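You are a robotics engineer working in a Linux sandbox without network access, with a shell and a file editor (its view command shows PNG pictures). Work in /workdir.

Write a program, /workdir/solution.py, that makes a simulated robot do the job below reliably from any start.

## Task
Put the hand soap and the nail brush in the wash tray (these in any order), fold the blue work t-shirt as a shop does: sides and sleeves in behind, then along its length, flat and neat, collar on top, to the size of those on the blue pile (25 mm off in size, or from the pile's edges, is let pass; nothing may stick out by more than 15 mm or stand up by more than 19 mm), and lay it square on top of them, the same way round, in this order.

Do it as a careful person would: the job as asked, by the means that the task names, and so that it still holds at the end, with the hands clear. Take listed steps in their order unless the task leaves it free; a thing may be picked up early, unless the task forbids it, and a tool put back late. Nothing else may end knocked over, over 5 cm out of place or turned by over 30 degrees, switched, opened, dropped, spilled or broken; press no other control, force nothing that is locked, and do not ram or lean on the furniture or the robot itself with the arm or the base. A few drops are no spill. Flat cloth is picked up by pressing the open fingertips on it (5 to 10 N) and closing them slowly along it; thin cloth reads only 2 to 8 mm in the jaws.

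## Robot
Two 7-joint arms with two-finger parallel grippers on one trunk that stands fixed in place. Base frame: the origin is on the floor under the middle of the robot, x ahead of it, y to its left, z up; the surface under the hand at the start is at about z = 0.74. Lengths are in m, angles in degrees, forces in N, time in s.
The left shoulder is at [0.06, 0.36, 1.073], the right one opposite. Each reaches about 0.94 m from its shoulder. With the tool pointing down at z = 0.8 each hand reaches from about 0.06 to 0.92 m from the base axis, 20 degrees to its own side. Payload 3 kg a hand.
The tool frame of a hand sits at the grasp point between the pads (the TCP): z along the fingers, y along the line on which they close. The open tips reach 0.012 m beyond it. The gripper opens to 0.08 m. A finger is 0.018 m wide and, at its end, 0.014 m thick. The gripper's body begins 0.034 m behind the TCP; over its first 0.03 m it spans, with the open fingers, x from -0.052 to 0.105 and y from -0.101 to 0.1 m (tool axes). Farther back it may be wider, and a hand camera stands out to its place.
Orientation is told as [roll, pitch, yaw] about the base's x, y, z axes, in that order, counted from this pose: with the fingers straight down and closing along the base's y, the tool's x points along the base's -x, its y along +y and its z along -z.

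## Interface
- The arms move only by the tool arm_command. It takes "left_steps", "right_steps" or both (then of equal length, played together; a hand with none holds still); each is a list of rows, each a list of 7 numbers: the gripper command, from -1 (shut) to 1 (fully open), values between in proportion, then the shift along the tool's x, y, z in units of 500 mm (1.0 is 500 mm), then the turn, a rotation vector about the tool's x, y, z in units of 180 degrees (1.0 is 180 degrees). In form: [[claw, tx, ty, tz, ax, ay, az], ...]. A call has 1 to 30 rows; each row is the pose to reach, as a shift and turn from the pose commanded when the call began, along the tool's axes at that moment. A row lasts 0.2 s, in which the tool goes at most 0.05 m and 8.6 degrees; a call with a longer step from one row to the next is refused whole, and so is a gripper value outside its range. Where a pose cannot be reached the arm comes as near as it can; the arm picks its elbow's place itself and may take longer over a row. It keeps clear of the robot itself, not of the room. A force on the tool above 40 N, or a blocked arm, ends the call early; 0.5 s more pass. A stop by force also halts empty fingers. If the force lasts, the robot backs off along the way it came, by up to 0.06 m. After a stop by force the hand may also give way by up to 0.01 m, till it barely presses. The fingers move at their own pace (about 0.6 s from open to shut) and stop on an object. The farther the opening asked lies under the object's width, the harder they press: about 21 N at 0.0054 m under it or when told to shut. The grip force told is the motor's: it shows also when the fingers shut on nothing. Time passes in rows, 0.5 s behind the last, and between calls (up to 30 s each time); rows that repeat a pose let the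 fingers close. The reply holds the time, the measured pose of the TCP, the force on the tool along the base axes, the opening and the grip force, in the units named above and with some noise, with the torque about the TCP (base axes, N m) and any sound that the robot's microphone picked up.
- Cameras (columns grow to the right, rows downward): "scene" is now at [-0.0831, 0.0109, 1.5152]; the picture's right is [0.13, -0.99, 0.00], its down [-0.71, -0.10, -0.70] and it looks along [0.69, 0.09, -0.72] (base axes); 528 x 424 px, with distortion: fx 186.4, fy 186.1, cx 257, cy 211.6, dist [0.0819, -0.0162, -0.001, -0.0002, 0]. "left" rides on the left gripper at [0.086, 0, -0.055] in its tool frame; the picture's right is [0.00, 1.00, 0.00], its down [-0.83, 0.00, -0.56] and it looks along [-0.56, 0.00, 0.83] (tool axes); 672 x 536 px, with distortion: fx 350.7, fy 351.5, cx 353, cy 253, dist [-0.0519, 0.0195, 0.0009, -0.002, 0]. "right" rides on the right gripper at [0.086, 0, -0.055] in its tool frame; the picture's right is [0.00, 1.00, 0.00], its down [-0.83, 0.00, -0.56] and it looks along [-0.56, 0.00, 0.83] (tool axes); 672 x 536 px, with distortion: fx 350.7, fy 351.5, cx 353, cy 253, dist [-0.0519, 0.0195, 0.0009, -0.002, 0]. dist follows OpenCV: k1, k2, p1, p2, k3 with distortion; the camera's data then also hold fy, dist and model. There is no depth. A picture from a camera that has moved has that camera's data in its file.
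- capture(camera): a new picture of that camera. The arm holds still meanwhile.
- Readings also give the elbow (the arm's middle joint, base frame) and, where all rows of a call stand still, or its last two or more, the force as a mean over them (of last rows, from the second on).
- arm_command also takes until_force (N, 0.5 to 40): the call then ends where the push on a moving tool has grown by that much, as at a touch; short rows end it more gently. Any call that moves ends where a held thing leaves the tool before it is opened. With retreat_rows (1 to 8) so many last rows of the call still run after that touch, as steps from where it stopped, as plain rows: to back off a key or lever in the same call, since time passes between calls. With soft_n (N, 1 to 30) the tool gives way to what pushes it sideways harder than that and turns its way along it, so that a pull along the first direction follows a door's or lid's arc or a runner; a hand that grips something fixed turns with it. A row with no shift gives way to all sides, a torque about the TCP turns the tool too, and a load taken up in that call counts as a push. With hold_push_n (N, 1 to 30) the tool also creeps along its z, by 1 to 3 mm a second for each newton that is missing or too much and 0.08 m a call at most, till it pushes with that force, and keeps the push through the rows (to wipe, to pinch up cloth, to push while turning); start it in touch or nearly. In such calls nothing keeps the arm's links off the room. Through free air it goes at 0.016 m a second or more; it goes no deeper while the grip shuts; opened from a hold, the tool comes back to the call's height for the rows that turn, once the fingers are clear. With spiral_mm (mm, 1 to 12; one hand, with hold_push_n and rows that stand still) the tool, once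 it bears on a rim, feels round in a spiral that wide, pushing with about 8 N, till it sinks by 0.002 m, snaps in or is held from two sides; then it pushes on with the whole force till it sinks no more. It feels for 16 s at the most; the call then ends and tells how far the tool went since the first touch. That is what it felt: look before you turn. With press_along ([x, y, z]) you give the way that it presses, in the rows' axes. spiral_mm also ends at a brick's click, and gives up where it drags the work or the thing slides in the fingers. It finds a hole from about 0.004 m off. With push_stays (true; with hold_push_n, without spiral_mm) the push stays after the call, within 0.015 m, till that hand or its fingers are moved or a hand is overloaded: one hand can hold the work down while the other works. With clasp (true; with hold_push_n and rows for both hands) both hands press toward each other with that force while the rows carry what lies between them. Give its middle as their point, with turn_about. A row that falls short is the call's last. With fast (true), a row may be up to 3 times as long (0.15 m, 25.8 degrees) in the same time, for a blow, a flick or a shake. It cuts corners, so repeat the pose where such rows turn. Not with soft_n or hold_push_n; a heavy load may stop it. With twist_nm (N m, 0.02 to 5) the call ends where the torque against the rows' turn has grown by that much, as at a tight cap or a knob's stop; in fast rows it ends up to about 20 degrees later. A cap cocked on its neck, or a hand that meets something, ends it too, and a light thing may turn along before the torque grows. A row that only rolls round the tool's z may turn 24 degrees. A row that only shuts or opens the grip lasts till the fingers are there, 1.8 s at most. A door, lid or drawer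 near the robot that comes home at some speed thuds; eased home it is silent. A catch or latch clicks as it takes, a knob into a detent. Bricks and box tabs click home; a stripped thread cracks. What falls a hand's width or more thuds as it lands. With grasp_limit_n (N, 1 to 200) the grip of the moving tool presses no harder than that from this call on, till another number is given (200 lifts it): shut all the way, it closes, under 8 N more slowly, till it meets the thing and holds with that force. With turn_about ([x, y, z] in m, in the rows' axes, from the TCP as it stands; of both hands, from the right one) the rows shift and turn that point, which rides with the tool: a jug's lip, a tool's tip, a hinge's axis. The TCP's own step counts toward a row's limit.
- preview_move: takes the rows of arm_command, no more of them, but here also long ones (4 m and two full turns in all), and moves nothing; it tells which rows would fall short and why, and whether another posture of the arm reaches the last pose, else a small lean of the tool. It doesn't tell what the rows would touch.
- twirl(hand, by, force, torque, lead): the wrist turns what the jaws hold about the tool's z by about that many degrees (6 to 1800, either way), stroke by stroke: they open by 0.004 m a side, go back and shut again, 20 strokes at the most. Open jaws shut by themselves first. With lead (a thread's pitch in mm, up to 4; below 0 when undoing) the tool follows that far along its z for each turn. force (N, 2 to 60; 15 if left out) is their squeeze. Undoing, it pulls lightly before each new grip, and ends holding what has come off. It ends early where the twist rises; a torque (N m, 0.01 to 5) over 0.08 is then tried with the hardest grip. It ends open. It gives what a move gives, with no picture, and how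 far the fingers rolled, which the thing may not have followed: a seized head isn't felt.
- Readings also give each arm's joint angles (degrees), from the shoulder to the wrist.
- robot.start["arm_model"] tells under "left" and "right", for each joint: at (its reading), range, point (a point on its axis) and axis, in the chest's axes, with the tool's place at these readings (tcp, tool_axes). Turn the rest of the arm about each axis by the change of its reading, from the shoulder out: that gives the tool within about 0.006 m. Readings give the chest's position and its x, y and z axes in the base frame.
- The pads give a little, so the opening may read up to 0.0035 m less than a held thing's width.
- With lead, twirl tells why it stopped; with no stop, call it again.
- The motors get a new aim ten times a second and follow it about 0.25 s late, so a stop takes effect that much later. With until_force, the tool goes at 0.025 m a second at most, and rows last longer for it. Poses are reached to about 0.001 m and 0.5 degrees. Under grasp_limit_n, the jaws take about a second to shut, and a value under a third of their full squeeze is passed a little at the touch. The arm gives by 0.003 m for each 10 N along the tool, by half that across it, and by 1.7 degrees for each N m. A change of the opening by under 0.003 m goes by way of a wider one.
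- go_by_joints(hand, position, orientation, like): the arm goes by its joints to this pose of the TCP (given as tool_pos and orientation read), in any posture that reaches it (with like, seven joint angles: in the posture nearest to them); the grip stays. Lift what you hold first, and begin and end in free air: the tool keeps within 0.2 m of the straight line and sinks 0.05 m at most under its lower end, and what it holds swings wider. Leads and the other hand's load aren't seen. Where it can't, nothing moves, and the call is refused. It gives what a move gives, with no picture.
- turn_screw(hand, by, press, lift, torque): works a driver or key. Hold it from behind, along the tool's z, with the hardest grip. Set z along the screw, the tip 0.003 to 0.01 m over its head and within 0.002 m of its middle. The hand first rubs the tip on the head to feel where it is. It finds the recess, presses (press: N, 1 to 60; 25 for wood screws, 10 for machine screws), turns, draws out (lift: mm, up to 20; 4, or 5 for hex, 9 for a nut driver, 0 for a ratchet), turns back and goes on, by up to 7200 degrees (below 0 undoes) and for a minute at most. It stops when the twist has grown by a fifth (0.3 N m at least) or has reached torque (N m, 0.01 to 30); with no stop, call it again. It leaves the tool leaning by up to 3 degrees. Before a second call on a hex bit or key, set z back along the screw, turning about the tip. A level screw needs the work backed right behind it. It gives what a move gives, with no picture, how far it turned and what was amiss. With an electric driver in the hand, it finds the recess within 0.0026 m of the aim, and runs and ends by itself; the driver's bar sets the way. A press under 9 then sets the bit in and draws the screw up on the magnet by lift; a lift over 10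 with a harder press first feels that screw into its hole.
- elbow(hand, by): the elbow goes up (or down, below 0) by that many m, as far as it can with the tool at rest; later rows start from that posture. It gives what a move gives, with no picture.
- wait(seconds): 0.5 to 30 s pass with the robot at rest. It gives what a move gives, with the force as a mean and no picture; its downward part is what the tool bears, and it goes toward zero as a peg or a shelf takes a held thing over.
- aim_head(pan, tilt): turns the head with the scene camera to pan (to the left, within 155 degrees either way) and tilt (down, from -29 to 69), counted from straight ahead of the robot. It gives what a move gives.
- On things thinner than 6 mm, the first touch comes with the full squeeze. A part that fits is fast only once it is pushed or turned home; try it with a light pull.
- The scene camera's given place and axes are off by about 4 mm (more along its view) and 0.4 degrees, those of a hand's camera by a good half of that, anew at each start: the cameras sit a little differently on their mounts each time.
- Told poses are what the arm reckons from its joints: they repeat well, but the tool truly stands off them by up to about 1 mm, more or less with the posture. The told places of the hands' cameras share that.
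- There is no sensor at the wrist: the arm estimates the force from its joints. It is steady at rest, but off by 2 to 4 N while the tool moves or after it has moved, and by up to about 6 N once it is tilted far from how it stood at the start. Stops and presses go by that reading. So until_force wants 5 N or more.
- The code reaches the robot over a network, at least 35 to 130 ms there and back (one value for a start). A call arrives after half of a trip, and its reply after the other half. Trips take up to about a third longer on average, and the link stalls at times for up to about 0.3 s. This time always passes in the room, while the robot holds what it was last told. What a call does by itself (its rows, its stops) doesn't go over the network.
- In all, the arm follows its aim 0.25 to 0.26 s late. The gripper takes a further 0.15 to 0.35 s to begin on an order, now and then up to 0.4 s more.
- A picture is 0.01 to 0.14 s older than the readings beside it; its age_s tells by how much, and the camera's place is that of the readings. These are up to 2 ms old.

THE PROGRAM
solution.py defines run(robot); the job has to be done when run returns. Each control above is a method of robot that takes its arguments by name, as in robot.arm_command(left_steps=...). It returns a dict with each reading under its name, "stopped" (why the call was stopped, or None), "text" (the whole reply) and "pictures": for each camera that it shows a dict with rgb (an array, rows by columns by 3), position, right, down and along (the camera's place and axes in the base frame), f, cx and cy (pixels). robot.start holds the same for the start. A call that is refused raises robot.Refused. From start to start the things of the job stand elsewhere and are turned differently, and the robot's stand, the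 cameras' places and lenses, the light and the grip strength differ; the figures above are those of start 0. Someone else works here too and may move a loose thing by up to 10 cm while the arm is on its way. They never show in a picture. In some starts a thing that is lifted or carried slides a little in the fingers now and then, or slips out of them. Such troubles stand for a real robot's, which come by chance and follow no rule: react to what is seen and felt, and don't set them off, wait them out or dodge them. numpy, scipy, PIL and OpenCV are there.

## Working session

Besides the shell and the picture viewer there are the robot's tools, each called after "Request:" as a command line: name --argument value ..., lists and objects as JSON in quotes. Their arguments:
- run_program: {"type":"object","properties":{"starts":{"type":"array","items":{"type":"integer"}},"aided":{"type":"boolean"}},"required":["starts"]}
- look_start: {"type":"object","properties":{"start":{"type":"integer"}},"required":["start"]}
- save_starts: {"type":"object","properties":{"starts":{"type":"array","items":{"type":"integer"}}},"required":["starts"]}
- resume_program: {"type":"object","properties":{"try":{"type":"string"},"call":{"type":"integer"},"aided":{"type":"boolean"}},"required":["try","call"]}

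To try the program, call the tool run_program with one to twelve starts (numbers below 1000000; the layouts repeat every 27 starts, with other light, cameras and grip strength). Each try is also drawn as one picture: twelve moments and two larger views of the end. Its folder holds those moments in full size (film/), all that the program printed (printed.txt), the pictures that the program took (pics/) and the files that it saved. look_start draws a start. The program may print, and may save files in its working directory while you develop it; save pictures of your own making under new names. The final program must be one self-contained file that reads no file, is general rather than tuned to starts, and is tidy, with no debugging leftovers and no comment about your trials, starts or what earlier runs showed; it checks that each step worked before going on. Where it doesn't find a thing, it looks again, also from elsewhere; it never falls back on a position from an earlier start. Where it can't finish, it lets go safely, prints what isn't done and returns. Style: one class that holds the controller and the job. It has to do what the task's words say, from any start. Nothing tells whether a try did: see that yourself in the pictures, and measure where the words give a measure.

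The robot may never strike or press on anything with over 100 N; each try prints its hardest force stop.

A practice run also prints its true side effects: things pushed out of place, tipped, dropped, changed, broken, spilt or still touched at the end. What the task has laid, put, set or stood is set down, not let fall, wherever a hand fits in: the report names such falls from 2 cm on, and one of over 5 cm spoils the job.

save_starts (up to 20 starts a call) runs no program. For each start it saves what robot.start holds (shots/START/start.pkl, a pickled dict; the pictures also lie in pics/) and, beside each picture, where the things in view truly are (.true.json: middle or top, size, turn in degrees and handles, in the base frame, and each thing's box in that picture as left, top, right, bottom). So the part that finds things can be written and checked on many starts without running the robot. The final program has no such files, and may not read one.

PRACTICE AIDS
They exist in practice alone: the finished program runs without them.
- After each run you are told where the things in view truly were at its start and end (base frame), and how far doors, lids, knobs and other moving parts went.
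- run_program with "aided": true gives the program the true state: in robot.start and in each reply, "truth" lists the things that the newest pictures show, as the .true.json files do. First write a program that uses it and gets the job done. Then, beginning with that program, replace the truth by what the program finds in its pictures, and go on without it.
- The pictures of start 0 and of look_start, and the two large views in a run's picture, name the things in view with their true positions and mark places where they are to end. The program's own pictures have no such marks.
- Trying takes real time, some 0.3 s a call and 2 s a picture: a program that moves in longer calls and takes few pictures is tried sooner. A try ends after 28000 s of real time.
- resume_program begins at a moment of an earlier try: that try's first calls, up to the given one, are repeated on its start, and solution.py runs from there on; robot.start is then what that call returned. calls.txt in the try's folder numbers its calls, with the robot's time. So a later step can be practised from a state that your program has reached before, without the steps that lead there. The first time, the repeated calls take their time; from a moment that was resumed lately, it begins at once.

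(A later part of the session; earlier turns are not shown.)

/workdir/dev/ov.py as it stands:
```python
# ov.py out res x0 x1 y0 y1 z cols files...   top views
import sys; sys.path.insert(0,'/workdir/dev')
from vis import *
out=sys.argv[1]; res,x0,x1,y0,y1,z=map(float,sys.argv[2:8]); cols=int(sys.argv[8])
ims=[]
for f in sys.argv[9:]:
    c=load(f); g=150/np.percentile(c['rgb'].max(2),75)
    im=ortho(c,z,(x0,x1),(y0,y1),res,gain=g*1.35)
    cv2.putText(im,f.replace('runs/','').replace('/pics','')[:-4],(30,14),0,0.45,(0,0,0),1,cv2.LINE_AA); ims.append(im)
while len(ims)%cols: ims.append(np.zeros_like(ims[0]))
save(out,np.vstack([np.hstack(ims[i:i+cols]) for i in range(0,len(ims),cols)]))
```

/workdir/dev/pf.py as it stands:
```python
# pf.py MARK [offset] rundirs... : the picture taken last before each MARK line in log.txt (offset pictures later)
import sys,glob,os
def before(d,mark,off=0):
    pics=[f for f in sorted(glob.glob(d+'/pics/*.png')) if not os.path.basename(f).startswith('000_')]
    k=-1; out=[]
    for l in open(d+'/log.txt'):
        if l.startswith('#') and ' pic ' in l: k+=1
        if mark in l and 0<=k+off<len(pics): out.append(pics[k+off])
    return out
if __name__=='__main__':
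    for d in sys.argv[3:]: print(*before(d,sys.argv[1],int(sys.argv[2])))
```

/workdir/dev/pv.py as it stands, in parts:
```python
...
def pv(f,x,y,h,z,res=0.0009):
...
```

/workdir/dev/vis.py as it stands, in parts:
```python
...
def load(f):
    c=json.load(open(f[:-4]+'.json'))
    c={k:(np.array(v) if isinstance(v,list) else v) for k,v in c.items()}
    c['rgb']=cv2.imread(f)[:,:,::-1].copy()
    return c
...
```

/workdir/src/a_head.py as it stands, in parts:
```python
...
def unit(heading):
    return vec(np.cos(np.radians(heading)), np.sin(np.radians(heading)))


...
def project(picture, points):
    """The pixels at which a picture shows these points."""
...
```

Request:
run_program --starts '[2,3,5,7,13,16,18,19,22,25]' --aided true

```text
start 2: the program ran to its end; ended at 293 s after 147 calls; force stops 1, the hardest at 40 N; side effects: none; picture: runs/032_start2/film.png
truly, at the start (base frame, m): hand soap middle [0.591, -0.099, 0.752], turned -73.0 degrees; wash tray top [0.695, 0.33, 0.744], turned -90.0 degrees; nail brush middle [0.585, -0.294, 0.753], turned -99.0 degrees; blue work t-shirt middle [0.768, -0.025, 0.764], its own corners (two of the hem, then the upper outer ends) [[0.737, 0.15, 0.75], [0.764, 0.064, 0.741], [0.823, 0.102, 0.741], [0.798, 0.021, 0.784]], the middle of its top edge [0.762, 0.011, 0.776], 22% lying open; wash tray middle [0.695, 0.33, 0.751], turned -90.0 degrees
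truly, at the end (base frame, m): hand soap middle [0.723, 0.334, 0.756], turned -90.0 degrees; wash tray top [0.693, 0.333, 0.744], turned -90.0 degrees; nail brush middle [0.66, 0.335, 0.757], turned -90.0 degrees; blue work t-shirt middle [0.83, -0.446, 0.796], its own corners (two of the hem, then the upper outer ends) [[0.989, -0.392, 0.787], [0.944, -0.547, 0.784], [0.936, -0.479, 0.783], [0.901, -0.464, 0.793]], the middle of its top edge [0.986, -0.443, 0.781], 28% lying open; folded blue t-shirt middle [0.831, -0.447, 0.769], turned -93.0 degrees; folded blue t-shirt middle [0.84, -0.455, 0.749], turned -95.0 degrees
strip [  0.686  -0.115 -89.334   0.686   0.264]
misfit (array([0.001, 0.008, 0.011, 0.016]), array([0.003, 0.014, 0.003, 0.015]))

start 3: the program ran to its end; ended at 346 s after 165 calls; force stops 4, the hardest at 40 N; side effects: none; picture: runs/032_start3/film.png
truly, at the start (base frame, m): hand soap middle [0.617, -0.145, 0.752], turned -98.0 degrees; wash tray top [0.695, 0.33, 0.744], turned -90.0 degrees; nail brush middle [0.69, -0.271, 0.753], turned -102.0 degrees; blue work t-shirt middle [0.768, -0.025, 0.764], its own corners (two of the hem, then the upper outer ends) [[0.737, 0.15, 0.75], [0.764, 0.064, 0.741], [0.823, 0.102, 0.741], [0.798, 0.021, 0.784]], the middle of its top edge [0.762, 0.011, 0.776], 22% lying open; wash tray middle [0.695, 0.33, 0.751], turned -90.0 degrees
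truly, at the end (base frame, m): hand soap middle [0.725, 0.327, 0.756], turned -90.0 degrees; wash tray top [0.696, 0.329, 0.744], turned -90.0 degrees; nail brush middle [0.656, 0.328, 0.757], turned -90.0 degrees; blue work t-shirt middle [0.822, -0.54, 0.795], its own corners (two of the hem, then the upper outer ends) [[0.968, -0.506, 0.788], [0.928, -0.673, 0.79], [0.917, -0.562, 0.784], [0.918, -0.534, 0.808]], the middle of its top edge [0.995, -0.567, 0.788], 28% lying open; folded blue t-shirt middle [0.823, -0.532, 0.769], turned -100.0 degrees; folded blue t-shirt middle [0.827, -0.538, 0.749], turned -101.0 degrees
strip [  0.689  -0.126 -90.308   0.687   0.266]
misfit (array([0.   , 0.015, 0.013, 0.027]), array([0.005, 0.017, 0.003, 0.014]))

start 5: the program ran to its end; ended at 368 s after 178 calls; force stops 1, the hardest at 40 N; side effects: none; picture: runs/032_start5/film.png
truly, at the start (base frame, m): hand soap middle [0.675, -0.236, 0.752], turned -81.0 degrees; wash tray top [0.695, 0.33, 0.744], turned -90.0 degrees; nail brush middle [0.591, -0.269, 0.753], turned -115.0 degrees; blue work t-shirt middle [0.768, -0.025, 0.764], its own corners (two of the hem, then the upper outer ends) [[0.737, 0.15, 0.75], [0.764, 0.064, 0.741], [0.823, 0.102, 0.741], [0.798, 0.021, 0.784]], the middle of its top edge [0.762, 0.011, 0.776], 22% lying open; wash tray middle [0.695, 0.33, 0.751], turned -90.0 degrees
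truly, at the end (base frame, m): hand soap middle [0.719, 0.334, 0.756], turned -90.0 degrees; wash tray top [0.693, 0.333, 0.744], turned -90.0 degrees; nail brush middle [0.657, 0.334, 0.757], turned -90.0 degrees; blue work t-shirt middle [0.802, -0.517, 0.794], its own corners (two of the hem, then the upper outer ends) [[0.958, -0.461, 0.784], [0.916, -0.637, 0.785], [0.888, -0.56, 0.785], [0.866, -0.568, 0.8]], the middle of its top edge [0.982, -0.529, 0.781], 28% lying open; folded blue t-shirt middle [0.811, -0.508, 0.769], turned -97.0 degrees; folded blue t-shirt middle [0.818, -0.517, 0.749], turned -99.0 degrees
strip [  0.69   -0.105 -89.538   0.693   0.266]
misfit (array([0.001, 0.021, 0.013, 0.014]), array([0.005, 0.018, 0.003, 0.024]))

start 7: the program ran to its end; ended at 350 s after 168 calls; force stops 1, the hardest at 40 N; side effects: none; picture: runs/032_start7/film.png
truly, at the start (base frame, m): hand soap middle [0.593, -0.199, 0.752], turned -76.0 degrees; wash tray top [0.695, 0.33, 0.744], turned -90.0 degrees; nail brush middle [0.585, -0.336, 0.753], turned -104.0 degrees; blue work t-shirt middle [0.768, -0.025, 0.764], its own corners (two of the hem, then the upper outer ends) [[0.737, 0.15, 0.75], [0.764, 0.064, 0.741], [0.823, 0.102, 0.741], [0.798, 0.021, 0.784]], the middle of its top edge [0.762, 0.011, 0.776], 22% lying open; wash tray middle [0.695, 0.33, 0.751], turned -90.0 degrees; folded blue t-shirt middle [0.831, -0.421, 0.769], turned -96.0 degrees
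truly, at the end (base frame, m): hand soap middle [0.722, 0.323, 0.756], turned -90.0 degrees; wash tray top [0.694, 0.331, 0.744], turned -90.0 degrees; nail brush middle [0.655, 0.327, 0.757], turned -90.0 degrees; blue work t-shirt middle [0.702, 0.155, 0.76], its own corners (two of the hem, then the upper outer ends) [[0.739, 0.261, 0.766], [0.645, 0.259, 0.744], [0.774, 0.097, 0.741], [0.662, 0.064, 0.745]], the middle of its top edge [0.699, -0.053, 0.742], 25% lying open; folded blue t-shirt middle [0.826, -0.418, 0.769], turned -92.0 degrees; folded blue t-shirt middle [0.833, -0.423, 0.749], turned -94.0 degrees
strip [  0.69   -0.111 -90.818   0.69    0.25 ]
Not done: the shirt does not lie neatly folded on the pile (a hand does not get where it should (out of reach)).

start 13: the program ran to its end; ended at 306 s after 147 calls; force stops 1, the hardest at 40 N; side effects: none; picture: runs/032_start13/film.png
truly, at the start (base frame, m): hand soap middle [0.607, -0.181, 0.752], turned -85.0 degrees; wash tray top [0.695, 0.33, 0.744], turned -90.0 degrees; nail brush middle [0.669, -0.236, 0.753], turned -92.0 degrees; blue work t-shirt middle [0.768, -0.025, 0.764], its own corners (two of the hem, then the upper outer ends) [[0.737, 0.15, 0.75], [0.764, 0.064, 0.741], [0.823, 0.102, 0.741], [0.798, 0.021, 0.784]], the middle of its top edge [0.762, 0.011, 0.776], 22% lying open; wash tray middle [0.695, 0.33, 0.751], turned -90.0 degrees
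truly, at the end (base frame, m): hand soap middle [0.723, 0.324, 0.756], turned -90.0 degrees; wash tray top [0.693, 0.33, 0.744], turned -90.0 degrees; nail brush middle [0.653, 0.33, 0.757], turned -90.0 degrees; blue work t-shirt middle [0.857, -0.463, 0.793], its own corners (two of the hem, then the upper outer ends) [[0.995, -0.397, 0.784], [0.98, -0.555, 0.781], [0.958, -0.483, 0.786], [0.947, -0.478, 0.803]], the middle of its top edge [1.028, -0.466, 0.782], 28% lying open; folded blue t-shirt middle [0.864, -0.453, 0.769], turned -91.0 degrees; folded blue t-shirt middle [0.871, -0.459, 0.749], turned -93.0 degrees
strip [  0.699  -0.121 -89.572   0.685   0.264]
misfit (array([0.   , 0.022, 0.012, 0.018]), array([0.007, 0.013, 0.003, 0.018]))

start 16: the program ran to its end; ended at 355 s after 178 calls; force stops 1, the hardest at 40 N; side effects: none; picture: runs/032_start16/film.png
truly, at the start (base frame, m): hand soap middle [0.689, -0.287, 0.752], turned -58.0 degrees; wash tray top [0.695, 0.33, 0.744], turned -90.0 degrees; nail brush middle [0.61, -0.25, 0.753], turned -99.0 degrees; blue work t-shirt middle [0.768, -0.025, 0.764], its own corners (two of the hem, then the upper outer ends) [[0.737, 0.151, 0.75], [0.764, 0.064, 0.741], [0.823, 0.102, 0.741], [0.798, 0.022, 0.784]], the middle of its top edge [0.762, 0.011, 0.776], 22% lying open; wash tray middle [0.695, 0.33, 0.751], turned -90.0 degrees
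truly, at the end (base frame, m): hand soap middle [0.726, 0.326, 0.756], turned -90.0 degrees; wash tray top [0.695, 0.328, 0.744], turned -90.0 degrees; nail brush middle [0.66, 0.327, 0.757], turned -90.0 degrees; blue work t-shirt middle [0.704, 0.134, 0.755], its own corners (two of the hem, then the upper outer ends) [[0.778, 0.26, 0.746], [0.68, 0.253, 0.757], [0.752, 0.047, 0.741], [0.649, 0.033, 0.753]], the middle of its top edge [0.693, -0.097, 0.744], 28% lying open; folded blue t-shirt middle [0.826, -0.503, 0.769], turned -92.0 degrees; folded blue t-shirt middle [0.833, -0.509, 0.749], turned -94.0 degrees
strip [  0.703  -0.14  -89.855   0.694   0.264]
Not done: the shirt does not lie neatly folded on the pile (a hand does not get where it should (out of reach)).

start 18: the program ran to its end; ended at 303 s after 155 calls; force stops 0; side effects: shop pile was pushed out of place; picture: runs/032_start18/film.png
truly, at the start (base frame, m): hand soap middle [0.626, -0.149, 0.752], turned -121.0 degrees; wash tray top [0.695, 0.33, 0.744], turned -90.0 degrees; nail brush middle [0.606, -0.277, 0.753], turned -99.0 degrees; blue work t-shirt middle [0.768, -0.025, 0.764], its own corners (two of the hem, then the upper outer ends) [[0.737, 0.15, 0.75], [0.764, 0.064, 0.741], [0.823, 0.102, 0.741], [0.798, 0.021, 0.784]], the middle of its top edge [0.762, 0.011, 0.776], 22% lying open; wash tray middle [0.695, 0.33, 0.751], turned -90.0 degrees
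truly, at the end (base frame, m): hand soap middle [0.723, 0.327, 0.756], turned -90.0 degrees; wash tray top [0.697, 0.332, 0.744], turned -90.0 degrees; nail brush middle [0.658, 0.33, 0.757], turned -89.0 degrees; blue work t-shirt middle [0.695, 0.126, 0.755], its own corners (two of the hem, then the upper outer ends) [[0.769, 0.257, 0.743], [0.643, 0.253, 0.748], [0.742, 0.027, 0.741], [0.638, 0.037, 0.755]], the middle of its top edge [0.681, -0.088, 0.742], 29% lying open; folded blue t-shirt middle [0.836, -0.494, 0.769], turned -102.0 degrees; folded blue t-shirt middle [0.843, -0.498, 0.749], turned -104.0 degrees
strip [  0.688  -0.134 -89.695   0.691   0.26 ]
Not done: the shirt does not lie neatly folded on the pile (the pile is not to be seen).
Not done: the pile is not back in its place (a hand does not get where it should (out of reach)).

start 19: the program ran to its end; ended at 380 s after 180 calls; force stops 0; side effects: none; picture: runs/032_start19/film.png
truly, at the start (base frame, m): hand soap middle [0.69, -0.267, 0.752], turned -82.0 degrees; wash tray top [0.695, 0.33, 0.744], turned -90.0 degrees; nail brush middle [0.608, -0.252, 0.753], turned -92.0 degrees; blue work t-shirt middle [0.768, -0.025, 0.764], its own corners (two of the hem, then the upper outer ends) [[0.737, 0.151, 0.75], [0.764, 0.064, 0.741], [0.823, 0.102, 0.741], [0.798, 0.022, 0.784]], the middle of its top edge [0.762, 0.011, 0.776], 22% lying open; wash tray middle [0.695, 0.33, 0.751], turned -90.0 degrees; folded blue t-shirt middle [0.792, -0.533, 0.769], turned -93.0 degrees; folded blue t-shirt middle [0.797, -0.545, 0.749], turned -95.0 degrees
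truly, at the end (base frame, m): hand soap middle [0.719, 0.337, 0.756], turned -90.0 degrees; wash tray top [0.691, 0.335, 0.744], turned -90.0 degrees; nail brush middle [0.65, 0.332, 0.757], turned -89.0 degrees; blue work t-shirt middle [0.777, -0.55, 0.794], its own corners (two of the hem, then the upper outer ends) [[0.927, -0.495, 0.783], [0.897, -0.667, 0.799], [0.866, -0.583, 0.796], [0.836, -0.571, 0.803]], the middle of its top edge [0.945, -0.538, 0.781], 28% lying open; folded blue t-shirt middle [0.788, -0.544, 0.769], turned -93.0 degrees; folded blue t-shirt middle [0.795, -0.55, 0.749], turned -94.0 degrees
strip [  0.679  -0.112 -90.477   0.695   0.268]
misfit (array([-0.001,  0.017,  0.011,  0.01 ]), array([0.004, 0.015, 0.003, 0.021]))
Not done: the pile is not back in its place (a hand does not get where it should (out of reach)).

start 22: the program ran to its end; ended at 303 s after 153 calls; force stops 2, the hardest at 40 N; side effects: none; picture: runs/032_start22/film.png
truly, at the start (base frame, m): hand soap middle [0.615, -0.183, 0.752], turned -90.0 degrees; wash tray top [0.695, 0.33, 0.744], turned -90.0 degrees; nail brush middle [0.586, -0.337, 0.753], turned -103.0 degrees; blue work t-shirt middle [0.768, -0.025, 0.764], its own corners (two of the hem, then the upper outer ends) [[0.737, 0.151, 0.75], [0.764, 0.064, 0.741], [0.823, 0.102, 0.741], [0.798, 0.022, 0.784]], the middle of its top edge [0.762, 0.011, 0.776], 22% lying open; wash tray middle [0.695, 0.33, 0.751], turned -90.0 degrees; folded blue t-shirt middle [0.835, -0.419, 0.769], turned -85.0 degrees; folded blue t-shirt middle [0.84, -0.423, 0.749], turned -88.0 degrees
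truly, at the end (base frame, m): hand soap middle [0.727, 0.325, 0.756], turned -90.0 degrees; wash tray top [0.697, 0.331, 0.744], turned -90.0 degrees; nail brush middle [0.658, 0.33, 0.757], turned -90.0 degrees; blue work t-shirt middle [0.821, -0.408, 0.796], its own corners (two of the hem, then the upper outer ends) [[0.959, -0.344, 0.789], [0.978, -0.506, 0.793], [0.9, -0.402, 0.784], [0.9, -0.423, 0.792]], the middle of its top edge [0.991, -0.383, 0.781], 27% lying open; folded blue t-shirt middle [0.831, -0.394, 0.769], turned -82.0 degrees; folded blue t-shirt middle [0.836, -0.388, 0.749], turned -84.0 degrees
strip [  0.696  -0.114 -89.769   0.692   0.266]
misfit (array([-0.001,  0.013,  0.01 ,  0.008]), array([0.005, 0.01 , 0.003, 0.028]))

start 25: the program ran to its end; ended at 322 s after 160 calls; force stops 1, the hardest at 40 N; side effects: none; picture: runs/032_start25/film.png
truly, at the start (base frame, m): hand soap middle [0.582, 0.018, 0.752], turned -83.0 degrees; wash tray top [0.695, 0.43, 0.744], turned -90.0 degrees; nail brush middle [0.615, -0.149, 0.753], turned -72.0 degrees; blue work t-shirt middle [0.768, 0.075, 0.764], its own corners (two of the hem, then the upper outer ends) [[0.737, 0.25, 0.75], [0.764, 0.164, 0.741], [0.823, 0.202, 0.741], [0.798, 0.121, 0.784]], the middle of its top edge [0.762, 0.111, 0.776], 22% lying open; wash tray middle [0.695, 0.43, 0.751], turned -90.0 degrees
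truly, at the end (base frame, m): hand soap middle [0.727, 0.429, 0.756], turned -89.0 degrees; wash tray top [0.697, 0.431, 0.744], turned -90.0 degrees; nail brush middle [0.663, 0.431, 0.757], turned -90.0 degrees; blue work t-shirt middle [0.837, -0.434, 0.793], its own corners (two of the hem, then the upper outer ends) [[0.963, -0.321, 0.782], [0.948, -0.529, 0.795], [0.969, -0.454, 0.78], [0.908, -0.398, 0.792]], the middle of its top edge [1.002, -0.344, 0.783], 31% lying open; folded blue t-shirt middle [0.851, -0.431, 0.769], turned -76.0 degrees; folded blue t-shirt middle [0.856, -0.431, 0.749], turned -77.0 degrees
strip [  0.683  -0.135 -91.065   0.697   0.281]
misfit (array([0.012, 0.019, 0.01 , 0.021]), array([0.008, 0.012, 0.003, 0.019]))
```

```bash
cd /workdir; cat > dev/fin.py <<'EOF'
# fin.py rundirs : the final stack in the pile's frame (true pose), with the pile's visible outline
import sys,glob,re; sys.path.insert(0,'/workdir/dev')
from pv import *
from pf import before
def truth_end(d):
    t=None
    for l in open(d+'/log.txt'):
        m=re.search(r'true pile \[([\d.-]+), ([\d.-]+), [\d.]+\] ([\d.-]+)',l)
        if m: t=list(map(float,m.groups()))
    return t
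if __name__=='__main__':
    ims=[]
    for d in sys.argv[1:]:
        if not before(d,'MISFIT') or not before(d,'FINAL'): continue
        ims.append(pv(before(d,'FINAL')[-1],*truth_end(d),0.795,0.0011)[:,:,::-1])
    while len(ims)%4: ims.append(ims[0]*0)
    cv2.imwrite('/workdir/tmp/b.png',np.vstack([np.hstack(ims[i:i+4]) for i in range(0,len(ims),4)]))
EOF
python dev/fin.py runs/032_start{2,3,5,13,19,22,25};  python dev/ov.py tmp/a.png 0.0016 0.5 0.88 -0.2 0.66 0.748 3 $(python dev/pf.py STRIP 0 runs/032_start{2,3,5,7,13,16,18,19,22,25}); for s in 2 3 5 7 13 16 18 19 22 25; do echo $s $(grep -h "TENSION" runs/032_start$s/log.txt | cut -c11-16) $(grep -c FOLDLINE runs/032_start$s/log.txt) $(grep -o "'top_z': [0-9.]*" runs/032_start$s/log.txt | tail -1) $(grep "true pile" runs/032_start$s/log.txt | sed -n '1p;$p' | cut -c17-); grep STOP runs/032_start$s/log.txt | grep -v until_force | cut -c1-110; done
```

```text
2 1.766 1.548 1 'top_z': 0.828 [0.833, -0.465, 0.769] -7.0 [0.831, -0.447, 0.769] -3.0
#116 t=236.5 r=1621 return_pile>shove  STOP stopped in row 6 (right hand): the force on the tool passed its li
3 4.130 3.025 1 'top_z': 0.828 [0.822, -0.539, 0.769] -12.0 [0.823, -0.532, 0.769] -10.0
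#116 t=247.0 r=1548 return_pile>shove  STOP stopped in row 6 (right hand): the force on the tool passed its li
#122 t=261.0 r=1632 return_pile>shove  STOP stopped in row 11 (right hand): the force on the tool passed its l
#134 t=288.2 r=1758 return_pile>shove  STOP stopped in row 7 (right hand): the force on the tool passed its li
#140 t=300.3 r=1802 return_pile>shove  STOP stopped in row 6 (right hand): the force on the tool passed its li
5 4.764 2.353 2 'top_z': 0.818 [0.809, -0.52, 0.769] -11.0 [0.811, -0.508, 0.769] -7.0
#147 t=307.2 r=2027 return_pile>shove  STOP stopped in row 8 (right hand): the force on the tool passed its li
7 0.485 1.648 2 'top_z': 0.824 [0.831, -0.421, 0.769] -6.0 [0.826, -0.418, 0.769] -2.0
#136 t=293.1 r=1928 return_pile>shove  STOP stopped in row 5 (right hand): the force on the tool passed its li
13 3.738 2.467 1 'top_z': 0.822 [0.869, -0.472, 0.769] -3.0 [0.864, -0.453, 0.769] -1.0
#122 t=262.4 r=1919 return_pile>shove  STOP stopped in row 13 (right hand): the force on the tool passed its l
16 3.623 2.749 2 'top_z': 0.809 [0.829, -0.508, 0.769] -6.0 [0.826, -0.503, 0.769] -2.0
#141 t=282.5 r=1723 return_pile>shove  STOP stopped in row 6 (right hand): the force on the tool passed its li
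18 3.834 2.527 1 'top_z': 0.799 [0.823, -0.539, 0.769] -18.0 [0.836, -0.494, 0.769] -12.0
19 1.331 2.302 2 'top_z': 0.83 [0.792, -0.533, 0.769] -3.0 [0.788, -0.544, 0.769] -3.0
22 1.387 1.821 1 'top_z': 0.833 [0.835, -0.419, 0.769] 5.0 [0.831, -0.394, 0.769] 8.0
#116 t=235.5 r=1550 return_pile>shove  STOP stopped in row 6 (right hand): the force on the tool passed its li
#128 t=261.7 r=1723 return_pile>shove  STOP stopped in row 10 (right hand): the force on the tool passed its l
25 4.783 2.162 2 'top_z': 0.822 [0.85, -0.417, 0.769] 14.0 [0.851, -0.431, 0.769] 14.0
#9 t=14.9 r=21 stow>carry  STOP stopped in row 9 (left hand): the held thing left the tool; the comman
#135 t=279.8 r=2067 return_pile>shove  STOP stopped in row 9 (right hand): the force on the tool passed its li
```

View /workdir/tmp/a.png

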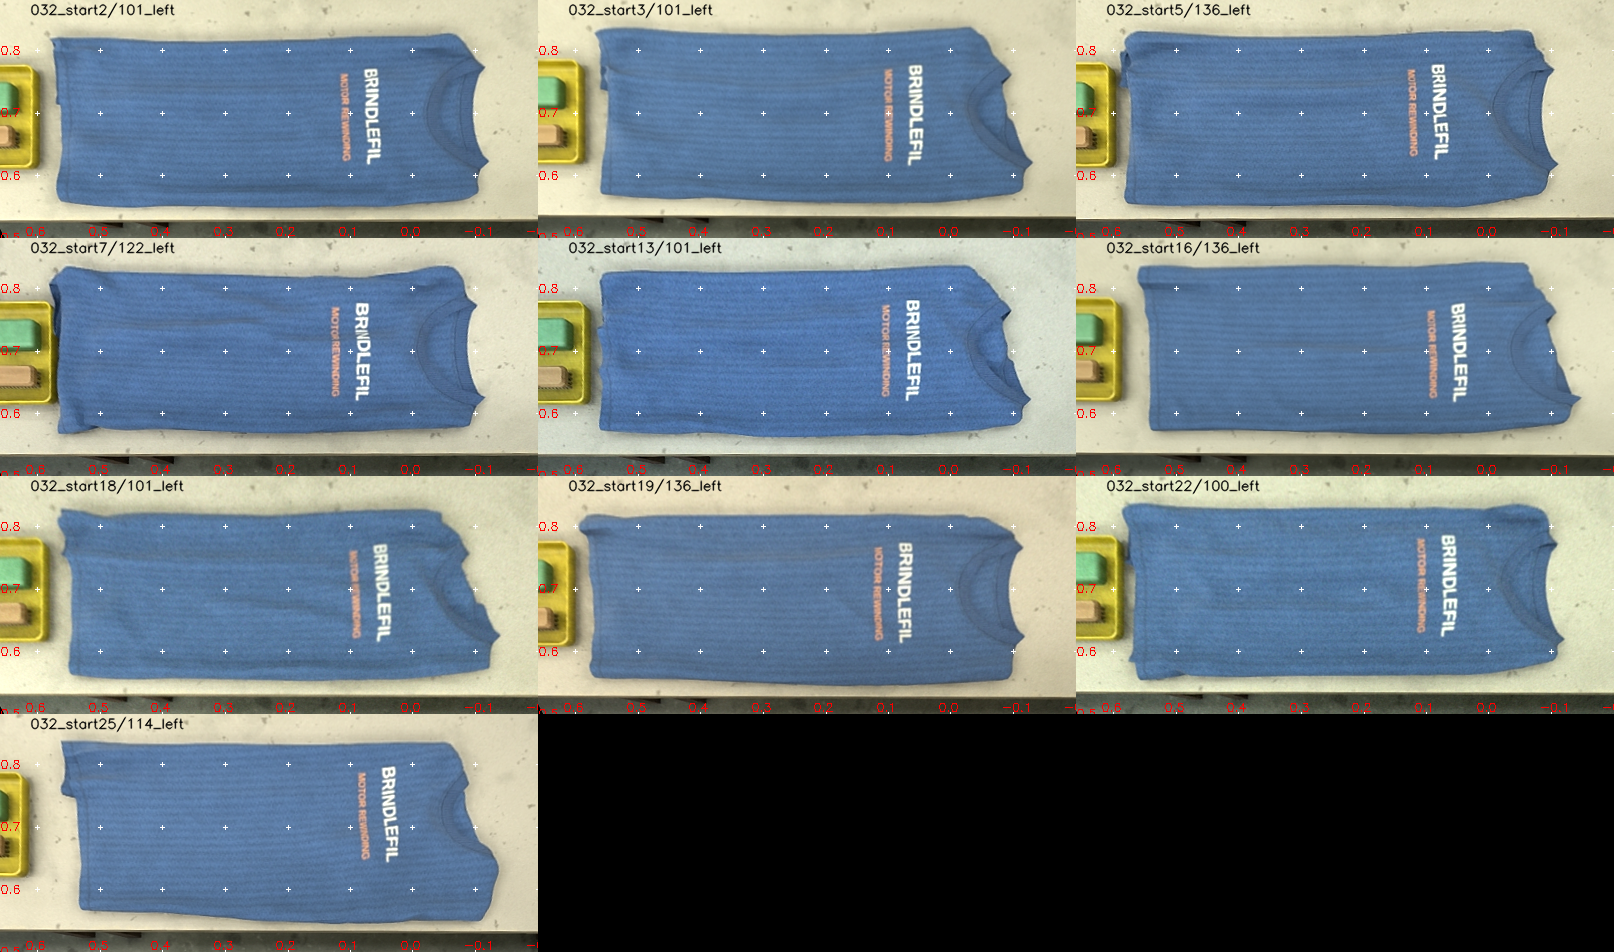

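View /workdir/tmp/b.png

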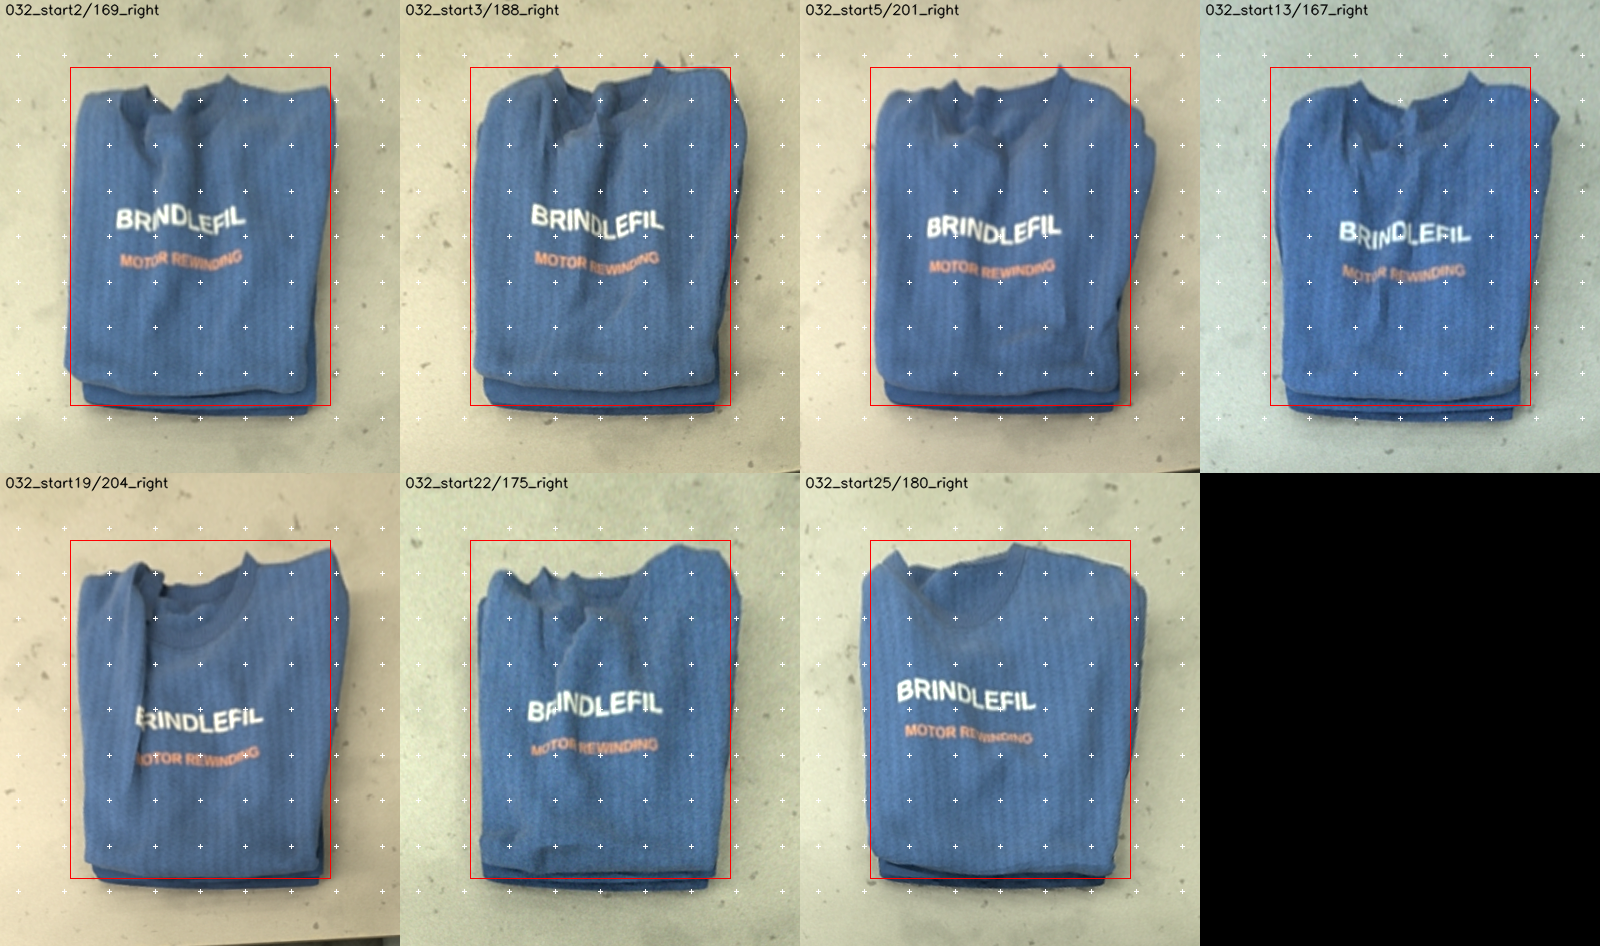

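```bash
cd /workdir; cat > dev/st.py <<'EOF'
# st.py rundirs : stereo height map of the final stack, in the true pile frame -> tmp/c.png
import sys,glob,re; sys.path.insert(0,'/workdir/dev')
from t2 import *
from pf import before
from fin import truth_end
R=0.001
def height(files,t,zs=np.arange(0.765,0.85,0.001),ext=(-0.21,0.19,-0.18,0.18)):
    ps=[vis.load(f) for f in files]
    a,b=np.meshgrid(np.arange(ext[1],ext[0],-R),np.arange(ext[3],ext[2],-R),indexing='ij')
    XY=np.array(t[:2])+a[...,None]*unit(t[2])+b[...,None]*unit(t[2]+90)
    gs=[]
    for p in ps:
        g=np.log(p['rgb'].astype(np.float32).mean(2)+5); g=cv2.GaussianBlur(g,(0,0),0.7)-cv2.GaussianBlur(g,(0,0),4)
        gs.append(g/np.sqrt(cv2.GaussianBlur(g*g,(0,0),5)+1e-4))
    cost=[]
    for z in zs:
        P=np.dstack([XY,np.full(a.shape,z)])
        w=[cv2.remap(g,*project(p,P),cv2.INTER_LINEAR) for g,p in zip(gs,ps)]
        cost.append(cv2.GaussianBlur(np.var(w,0),(0,0),4.5))
    cost=np.array(cost); H=zs[cost.argmin(0)]
    H=cv2.medianBlur((np.round((H-0.7)*1000)).astype(np.uint8),9)/1000+0.7
    p=ps[1]; rgb=cv2.remap(p['rgb'],*project(p,np.dstack([XY,H])),cv2.INTER_LINEAR)
    return H,rgb,a,b
if __name__=='__main__':
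    ims=[]
    for d in sys.argv[1:]:
        fs=before(d,'STEREO')
        if len(fs)<3 or not before(d,'MISFIT'): continue
        H,rgb,a,b=height(fs[-3:],truth_end(d))
        inner=(a>-0.155)&(a<0.115)&(np.abs(b)<0.115)
        h=(H[inner]-0.779)*1000
        top=re.findall(r"'top_z': ([\d.]+)",open(d+'/log.txt').read())[-1:]
        print(d[5:],'pct 10/50/90/99',np.percentile(h,(10,50,90,99)).round(),'true top',[round((float(x)-0.779)*1000) for x in top])
        v=cv2.applyColorMap(np.clip((H-0.779)*1000*255/56,0,255).astype(np.uint8),cv2.COLORMAP_TURBO)
        for i in range(50,a.shape[0]-30,45):
            for k in range(55,a.shape[1]-40,42): cv2.putText(v,'%d'%round((H[i,k]-0.779)*1000),(k-8,i+4),0,0.4,(0,0,0),1,cv2.LINE_AA)
        im=np.clip(rgb[:,:,::-1]*(190/np.percentile(rgb,90)),0,255).astype(np.uint8)
        cv2.putText(im,d[5:],(4,14),0,0.45,(0,0,0),1,cv2.LINE_AA)
        ims.append(np.vstack([im,v]))
    n=4 if len(ims)>5 else len(ims)
    while len(ims)%n: ims.append(ims[0]*0)
    cv2.imwrite('/workdir/tmp/c.png',np.vstack([np.hstack(ims[i:i+n]) for i in range(0,len(ims),n)]))
EOF
python dev/st.py runs/032_start{2,3,5,13,19,22,25}; for s in 7 16 18 19; do echo == $s; grep -B9 -m1 Traceback runs/032_start$s/log.txt | cut -c1-330; done
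```

```text
032_start2 pct 10/50/90/99 [17. 26. 36. 44.] true top [49]
032_start3 pct 10/50/90/99 [22. 33. 44. 49.] true top [49]
032_start5 pct 10/50/90/99 [21. 30. 36. 60.] true top [39]
032_start13 pct 10/50/90/99 [21. 29. 39. 70.] true top [43]
032_start19 pct 10/50/90/99 [15. 22. 35. 68.] true top [51]
032_start22 pct 10/50/90/99 [22. 33. 45. 65.] true top [54]
032_start25 pct 10/50/90/99 [12. 23. 38. 44.] true top [43]
== 7
      l [0.767 0.25  0.758] [-181.  -12.    0.] op 0.007 F [2.0, -2.2, 7.8] 
      r [0.624 0.253 0.759] [-1. 24. -0.] op 0.0065 F [-0.3, -1.3, 6.5]  OFF [ 0.002  0.001  0.003  0.14  -0.098  0.154]
        q [46.1, 77.0, 8.6, 44.7, -36.2, 47.3, 70.0]
#121 t=254.9 r=1729 lift_by_cross_fold>sweep  
      l [0.765 0.205 0.892] [-173.  -11.   -1.] op 0.0068 F [1.0, -1.5, 1.2]  OFF [  0.034   0.233  -0.258 -38.01  -13.33   13.191]
        q [-157.0, -51.7, 161.9, 66.5, 18.0, 75.4, -169.3]
      r [0.624 0.189 0.89 ] [ 7. 26.  3.] op 0.0065 F [-0.9, 0.8, 0.5]  OFF [ -0.005   0.32   -0.26  -38.2     4.405 -18.158]
        q [38.3, 47.0, 10.0, 81.2, -39.1, 37.2, 65.5]
        TEXT right hand out of reach, approached as far as the arm can: row 5 (row 5: the arm would meet the other arm; short by 0.004 m and 0.0 degrees) | left joints allow a turn about the tool's z of: [40.0, -10.0] | right joints allow a turn about the tool's z of: [100.0, -280.0]
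Traceback (most recent call last):
== 16
#133 t=269.2 r=1576 pinch>grip  
      l [0.782 0.223 0.758] [-180.  -12.   -0.] op 0.0072 F [0.3, 0.4, 6.0] 
      r [0.622 0.223 0.759] [ 0. 24.  0.] op 0.0072 F [1.2, -2.0, 3.2] 
#134 t=271.0 r=1622 lift_by_cross_fold>sweep  
      l [0.78  0.192 0.861] [-176.  -12.   -1.] op 0.0072 F [-0.6, 0.9, -2.0]  OFF [  0.044   0.216  -0.289 -40.5   -15.758  14.438]
        q [-155.8, -60.4, 158.0, 56.2, 22.6, 78.6, -171.6]
      r [0.622 0.181 0.856] [ 4. 26.  2.] op 0.0072 F [1.4, -2.4, -1.4]  OFF [ -0.002   0.317  -0.294 -40.677   4.606 -19.168]
        q [35.7, 49.8, 12.7, 81.7, -45.5, 36.5, 72.3]
        TEXT right hand out of reach, approached as far as the arm can: row 4 (row 4: the arm would meet the other arm; short by 0.006 m and 0.0 degrees) | left joints allow a turn about the tool's z of: [30.0, 0.0] | right joints allow a turn about the tool's z of: [90.0, -290.0]
Traceback (most recent call last):
== 18
   spot pile None
   spot pile None
#109 t=213.6 r=1180 find>survey  
      l [0.55  0.    1.248] [0. 0. 0.] op 0.08 F [-0.1, 0.3, 0.5] 
      r [ 0.552 -0.599  1.251] [0. 0. 0.] op 0.08 F [-0.7, 1.3, -0.4] 
#110 pic left {'own_corners': [[0.756, 0.561, 0.743], [0.654, 0.527, 0.741], [0.742, 0.031, 0.741], [0.639, 0.043, 0.756]], 'neck': [0.683, -0.086, 0.742], 'top_z': 0.776}
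#111 pic right {'own_corners': [[0.756, 0.561, 0.743], [0.654, 0.527, 0.741], [0.742, 0.031, 0.741], [0.639, 0.043, 0.756]], 'neck': [0.683, -0.086, 0.742], 'top_z': 0.776}
   spot pile None
   spot pile None
Traceback (most recent call last):
== 19
#159 t=346.3 r=2164 return_pile>shove  
      r [ 0.75  -0.727  0.94 ] [84.  1. 14.] op 0.0798 F [-0.1, -0.7, 2.2]  OFF [-0.008  0.004  0.155 -1.5   -0.144 -0.18 ]
        q [-31.4, 69.1, 0.7, 26.9, 11.7, 90.3, -115.5]
      l [0.5   0.522 1.08 ] [-45.   0.  -0.] op 0.0265 F [-0.9, 0.0, 0.9] 
        TEXT right hand out of reach, approached as far as the arm can: row 17 (row 17: the arm is stretched; short by 0.008 m and 1.0 degrees) | left joints allow a turn about the tool's z of: [190.0, -170.0] | right joints allow a turn about the tool's z of: [230.0, -90.0]
#160 t=347.3 r=2166 shove>unwind  
      r [ 0.748 -0.726  0.959] [84.  1. 14.] op 0.0798 F [-0.2, -0.6, 1.4]  OFF [-0.002  0.001 -0.031 -0.088 -0.076  0.009]
        q [-31.8, 67.8, 1.9, 26.5, 10.5, 92.1, -114.8]
        TEXT right hand out of reach, approached as far as the arm can: row 2 (row 2: the arm is stretched; short by 0.018 m and 0.0 degrees) | right joints allow a turn about the tool's z of: [230.0, -100.0]
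Traceback (most recent call last):
```

View /workdir/tmp/c.png

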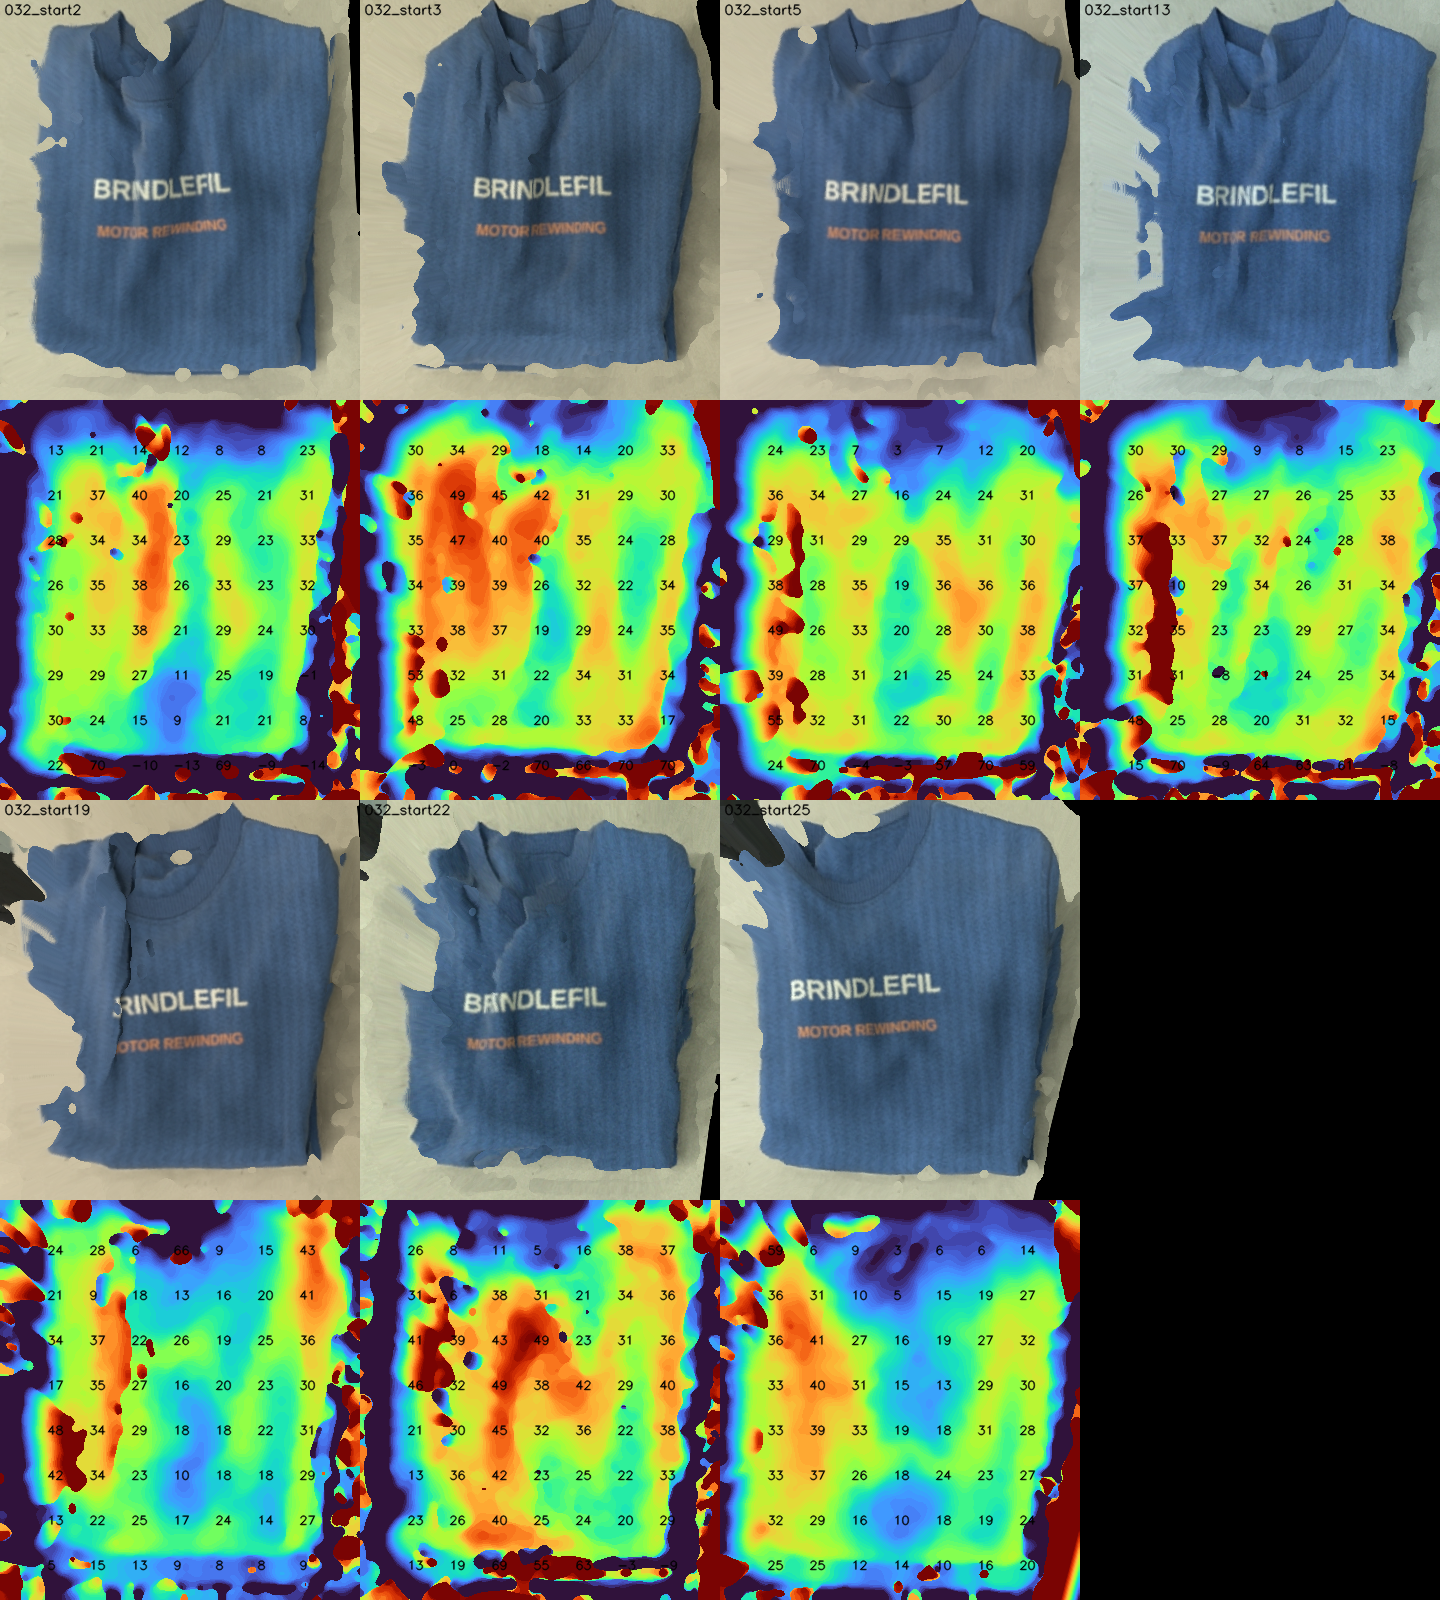

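```bash
cd /workdir; cat > dev/hang.py <<'EOF'
import sys,cv2,numpy as np; sys.path.insert(0,'/workdir/dev')
from pf import before
rows=[]
for d in sys.argv[1:]:
    fs=before(d,'lift_by_cross_fold>sweep',1)[-1:]+before(d,'lay_on_pile>sweep',1)
    fs=sorted(set(fs))
    rows.append(np.hstack([cv2.resize(np.clip(cv2.imread(f)[90:290,230:430]*1.6,0,255).astype(np.uint8),None,fx=2.4,fy=2.4,interpolation=cv2.INTER_CUBIC) for f in fs[:3]]))
cv2.imwrite('/workdir/tmp/a.png',np.vstack(rows))
EOF
python dev/hang.py runs/032_start{2,22}; grep -A3 "lift_by_cross_fold>sweep\|lay_on_pile>sweep" runs/032_start2/log.txt | cut -c1-230
```

```text
#103 t=210.3 r=1330 lift_by_cross_fold>sweep  
      l [ 0.736 -0.024  1.149] [-135.    4.  -15.] op 0.0069 F [1.0, -0.2, -0.5] 
      r [ 0.624 -0.137  1.151] [45. 21. 21.] op 0.0069 F [-1.0, -1.5, -0.4] 
#104 pic scene {'own_corners': [[0.741, -0.01, 0.819], [0.641, -0.105, 0.852], [0.688, -0.061, 0.886], [0.66, -0.122, 0.926]], 'neck': [0.711, -0.063, 0.814], 'top_z': 1.166}
--
#105 t=215.1 r=1435 lay_on_pile>sweep  
      l [ 0.77  -0.19   1.153] [-60.  29. -37.] op 0.0066 F [2.2, -1.6, 0.9] 
      r [ 0.852 -0.328  1.155] [120.  15.  14.] op 0.0069 F [-2.9, -0.8, 1.1] 
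#106 pic scene {'own_corners': [[0.776, -0.236, 0.832], [0.858, -0.347, 0.853], [0.842, -0.281, 0.875], [0.854, -0.278, 0.941]], 'neck': [0.796, -0.268, 0.835], 'top_z': 1.176}
--
#107 t=219.9 r=1529 lay_on_pile>sweep  
      l [ 0.476 -0.363  0.81 ] [-60.  54.  -3.] op 0.0066 F [3.2, -0.2, 1.6] 
      r [ 0.561 -0.502  0.81 ] [121.  27.  43.] op 0.0067 F [-0.5, -0.2, 1.8] 
#108 pic scene {'own_corners': [[0.75, -0.223, 0.788], [0.803, -0.374, 0.784], [0.757, -0.322, 0.784], [0.72, -0.331, 0.794]], 'neck': [0.776, -0.27, 0.781], 'top_z': 0.829}
```

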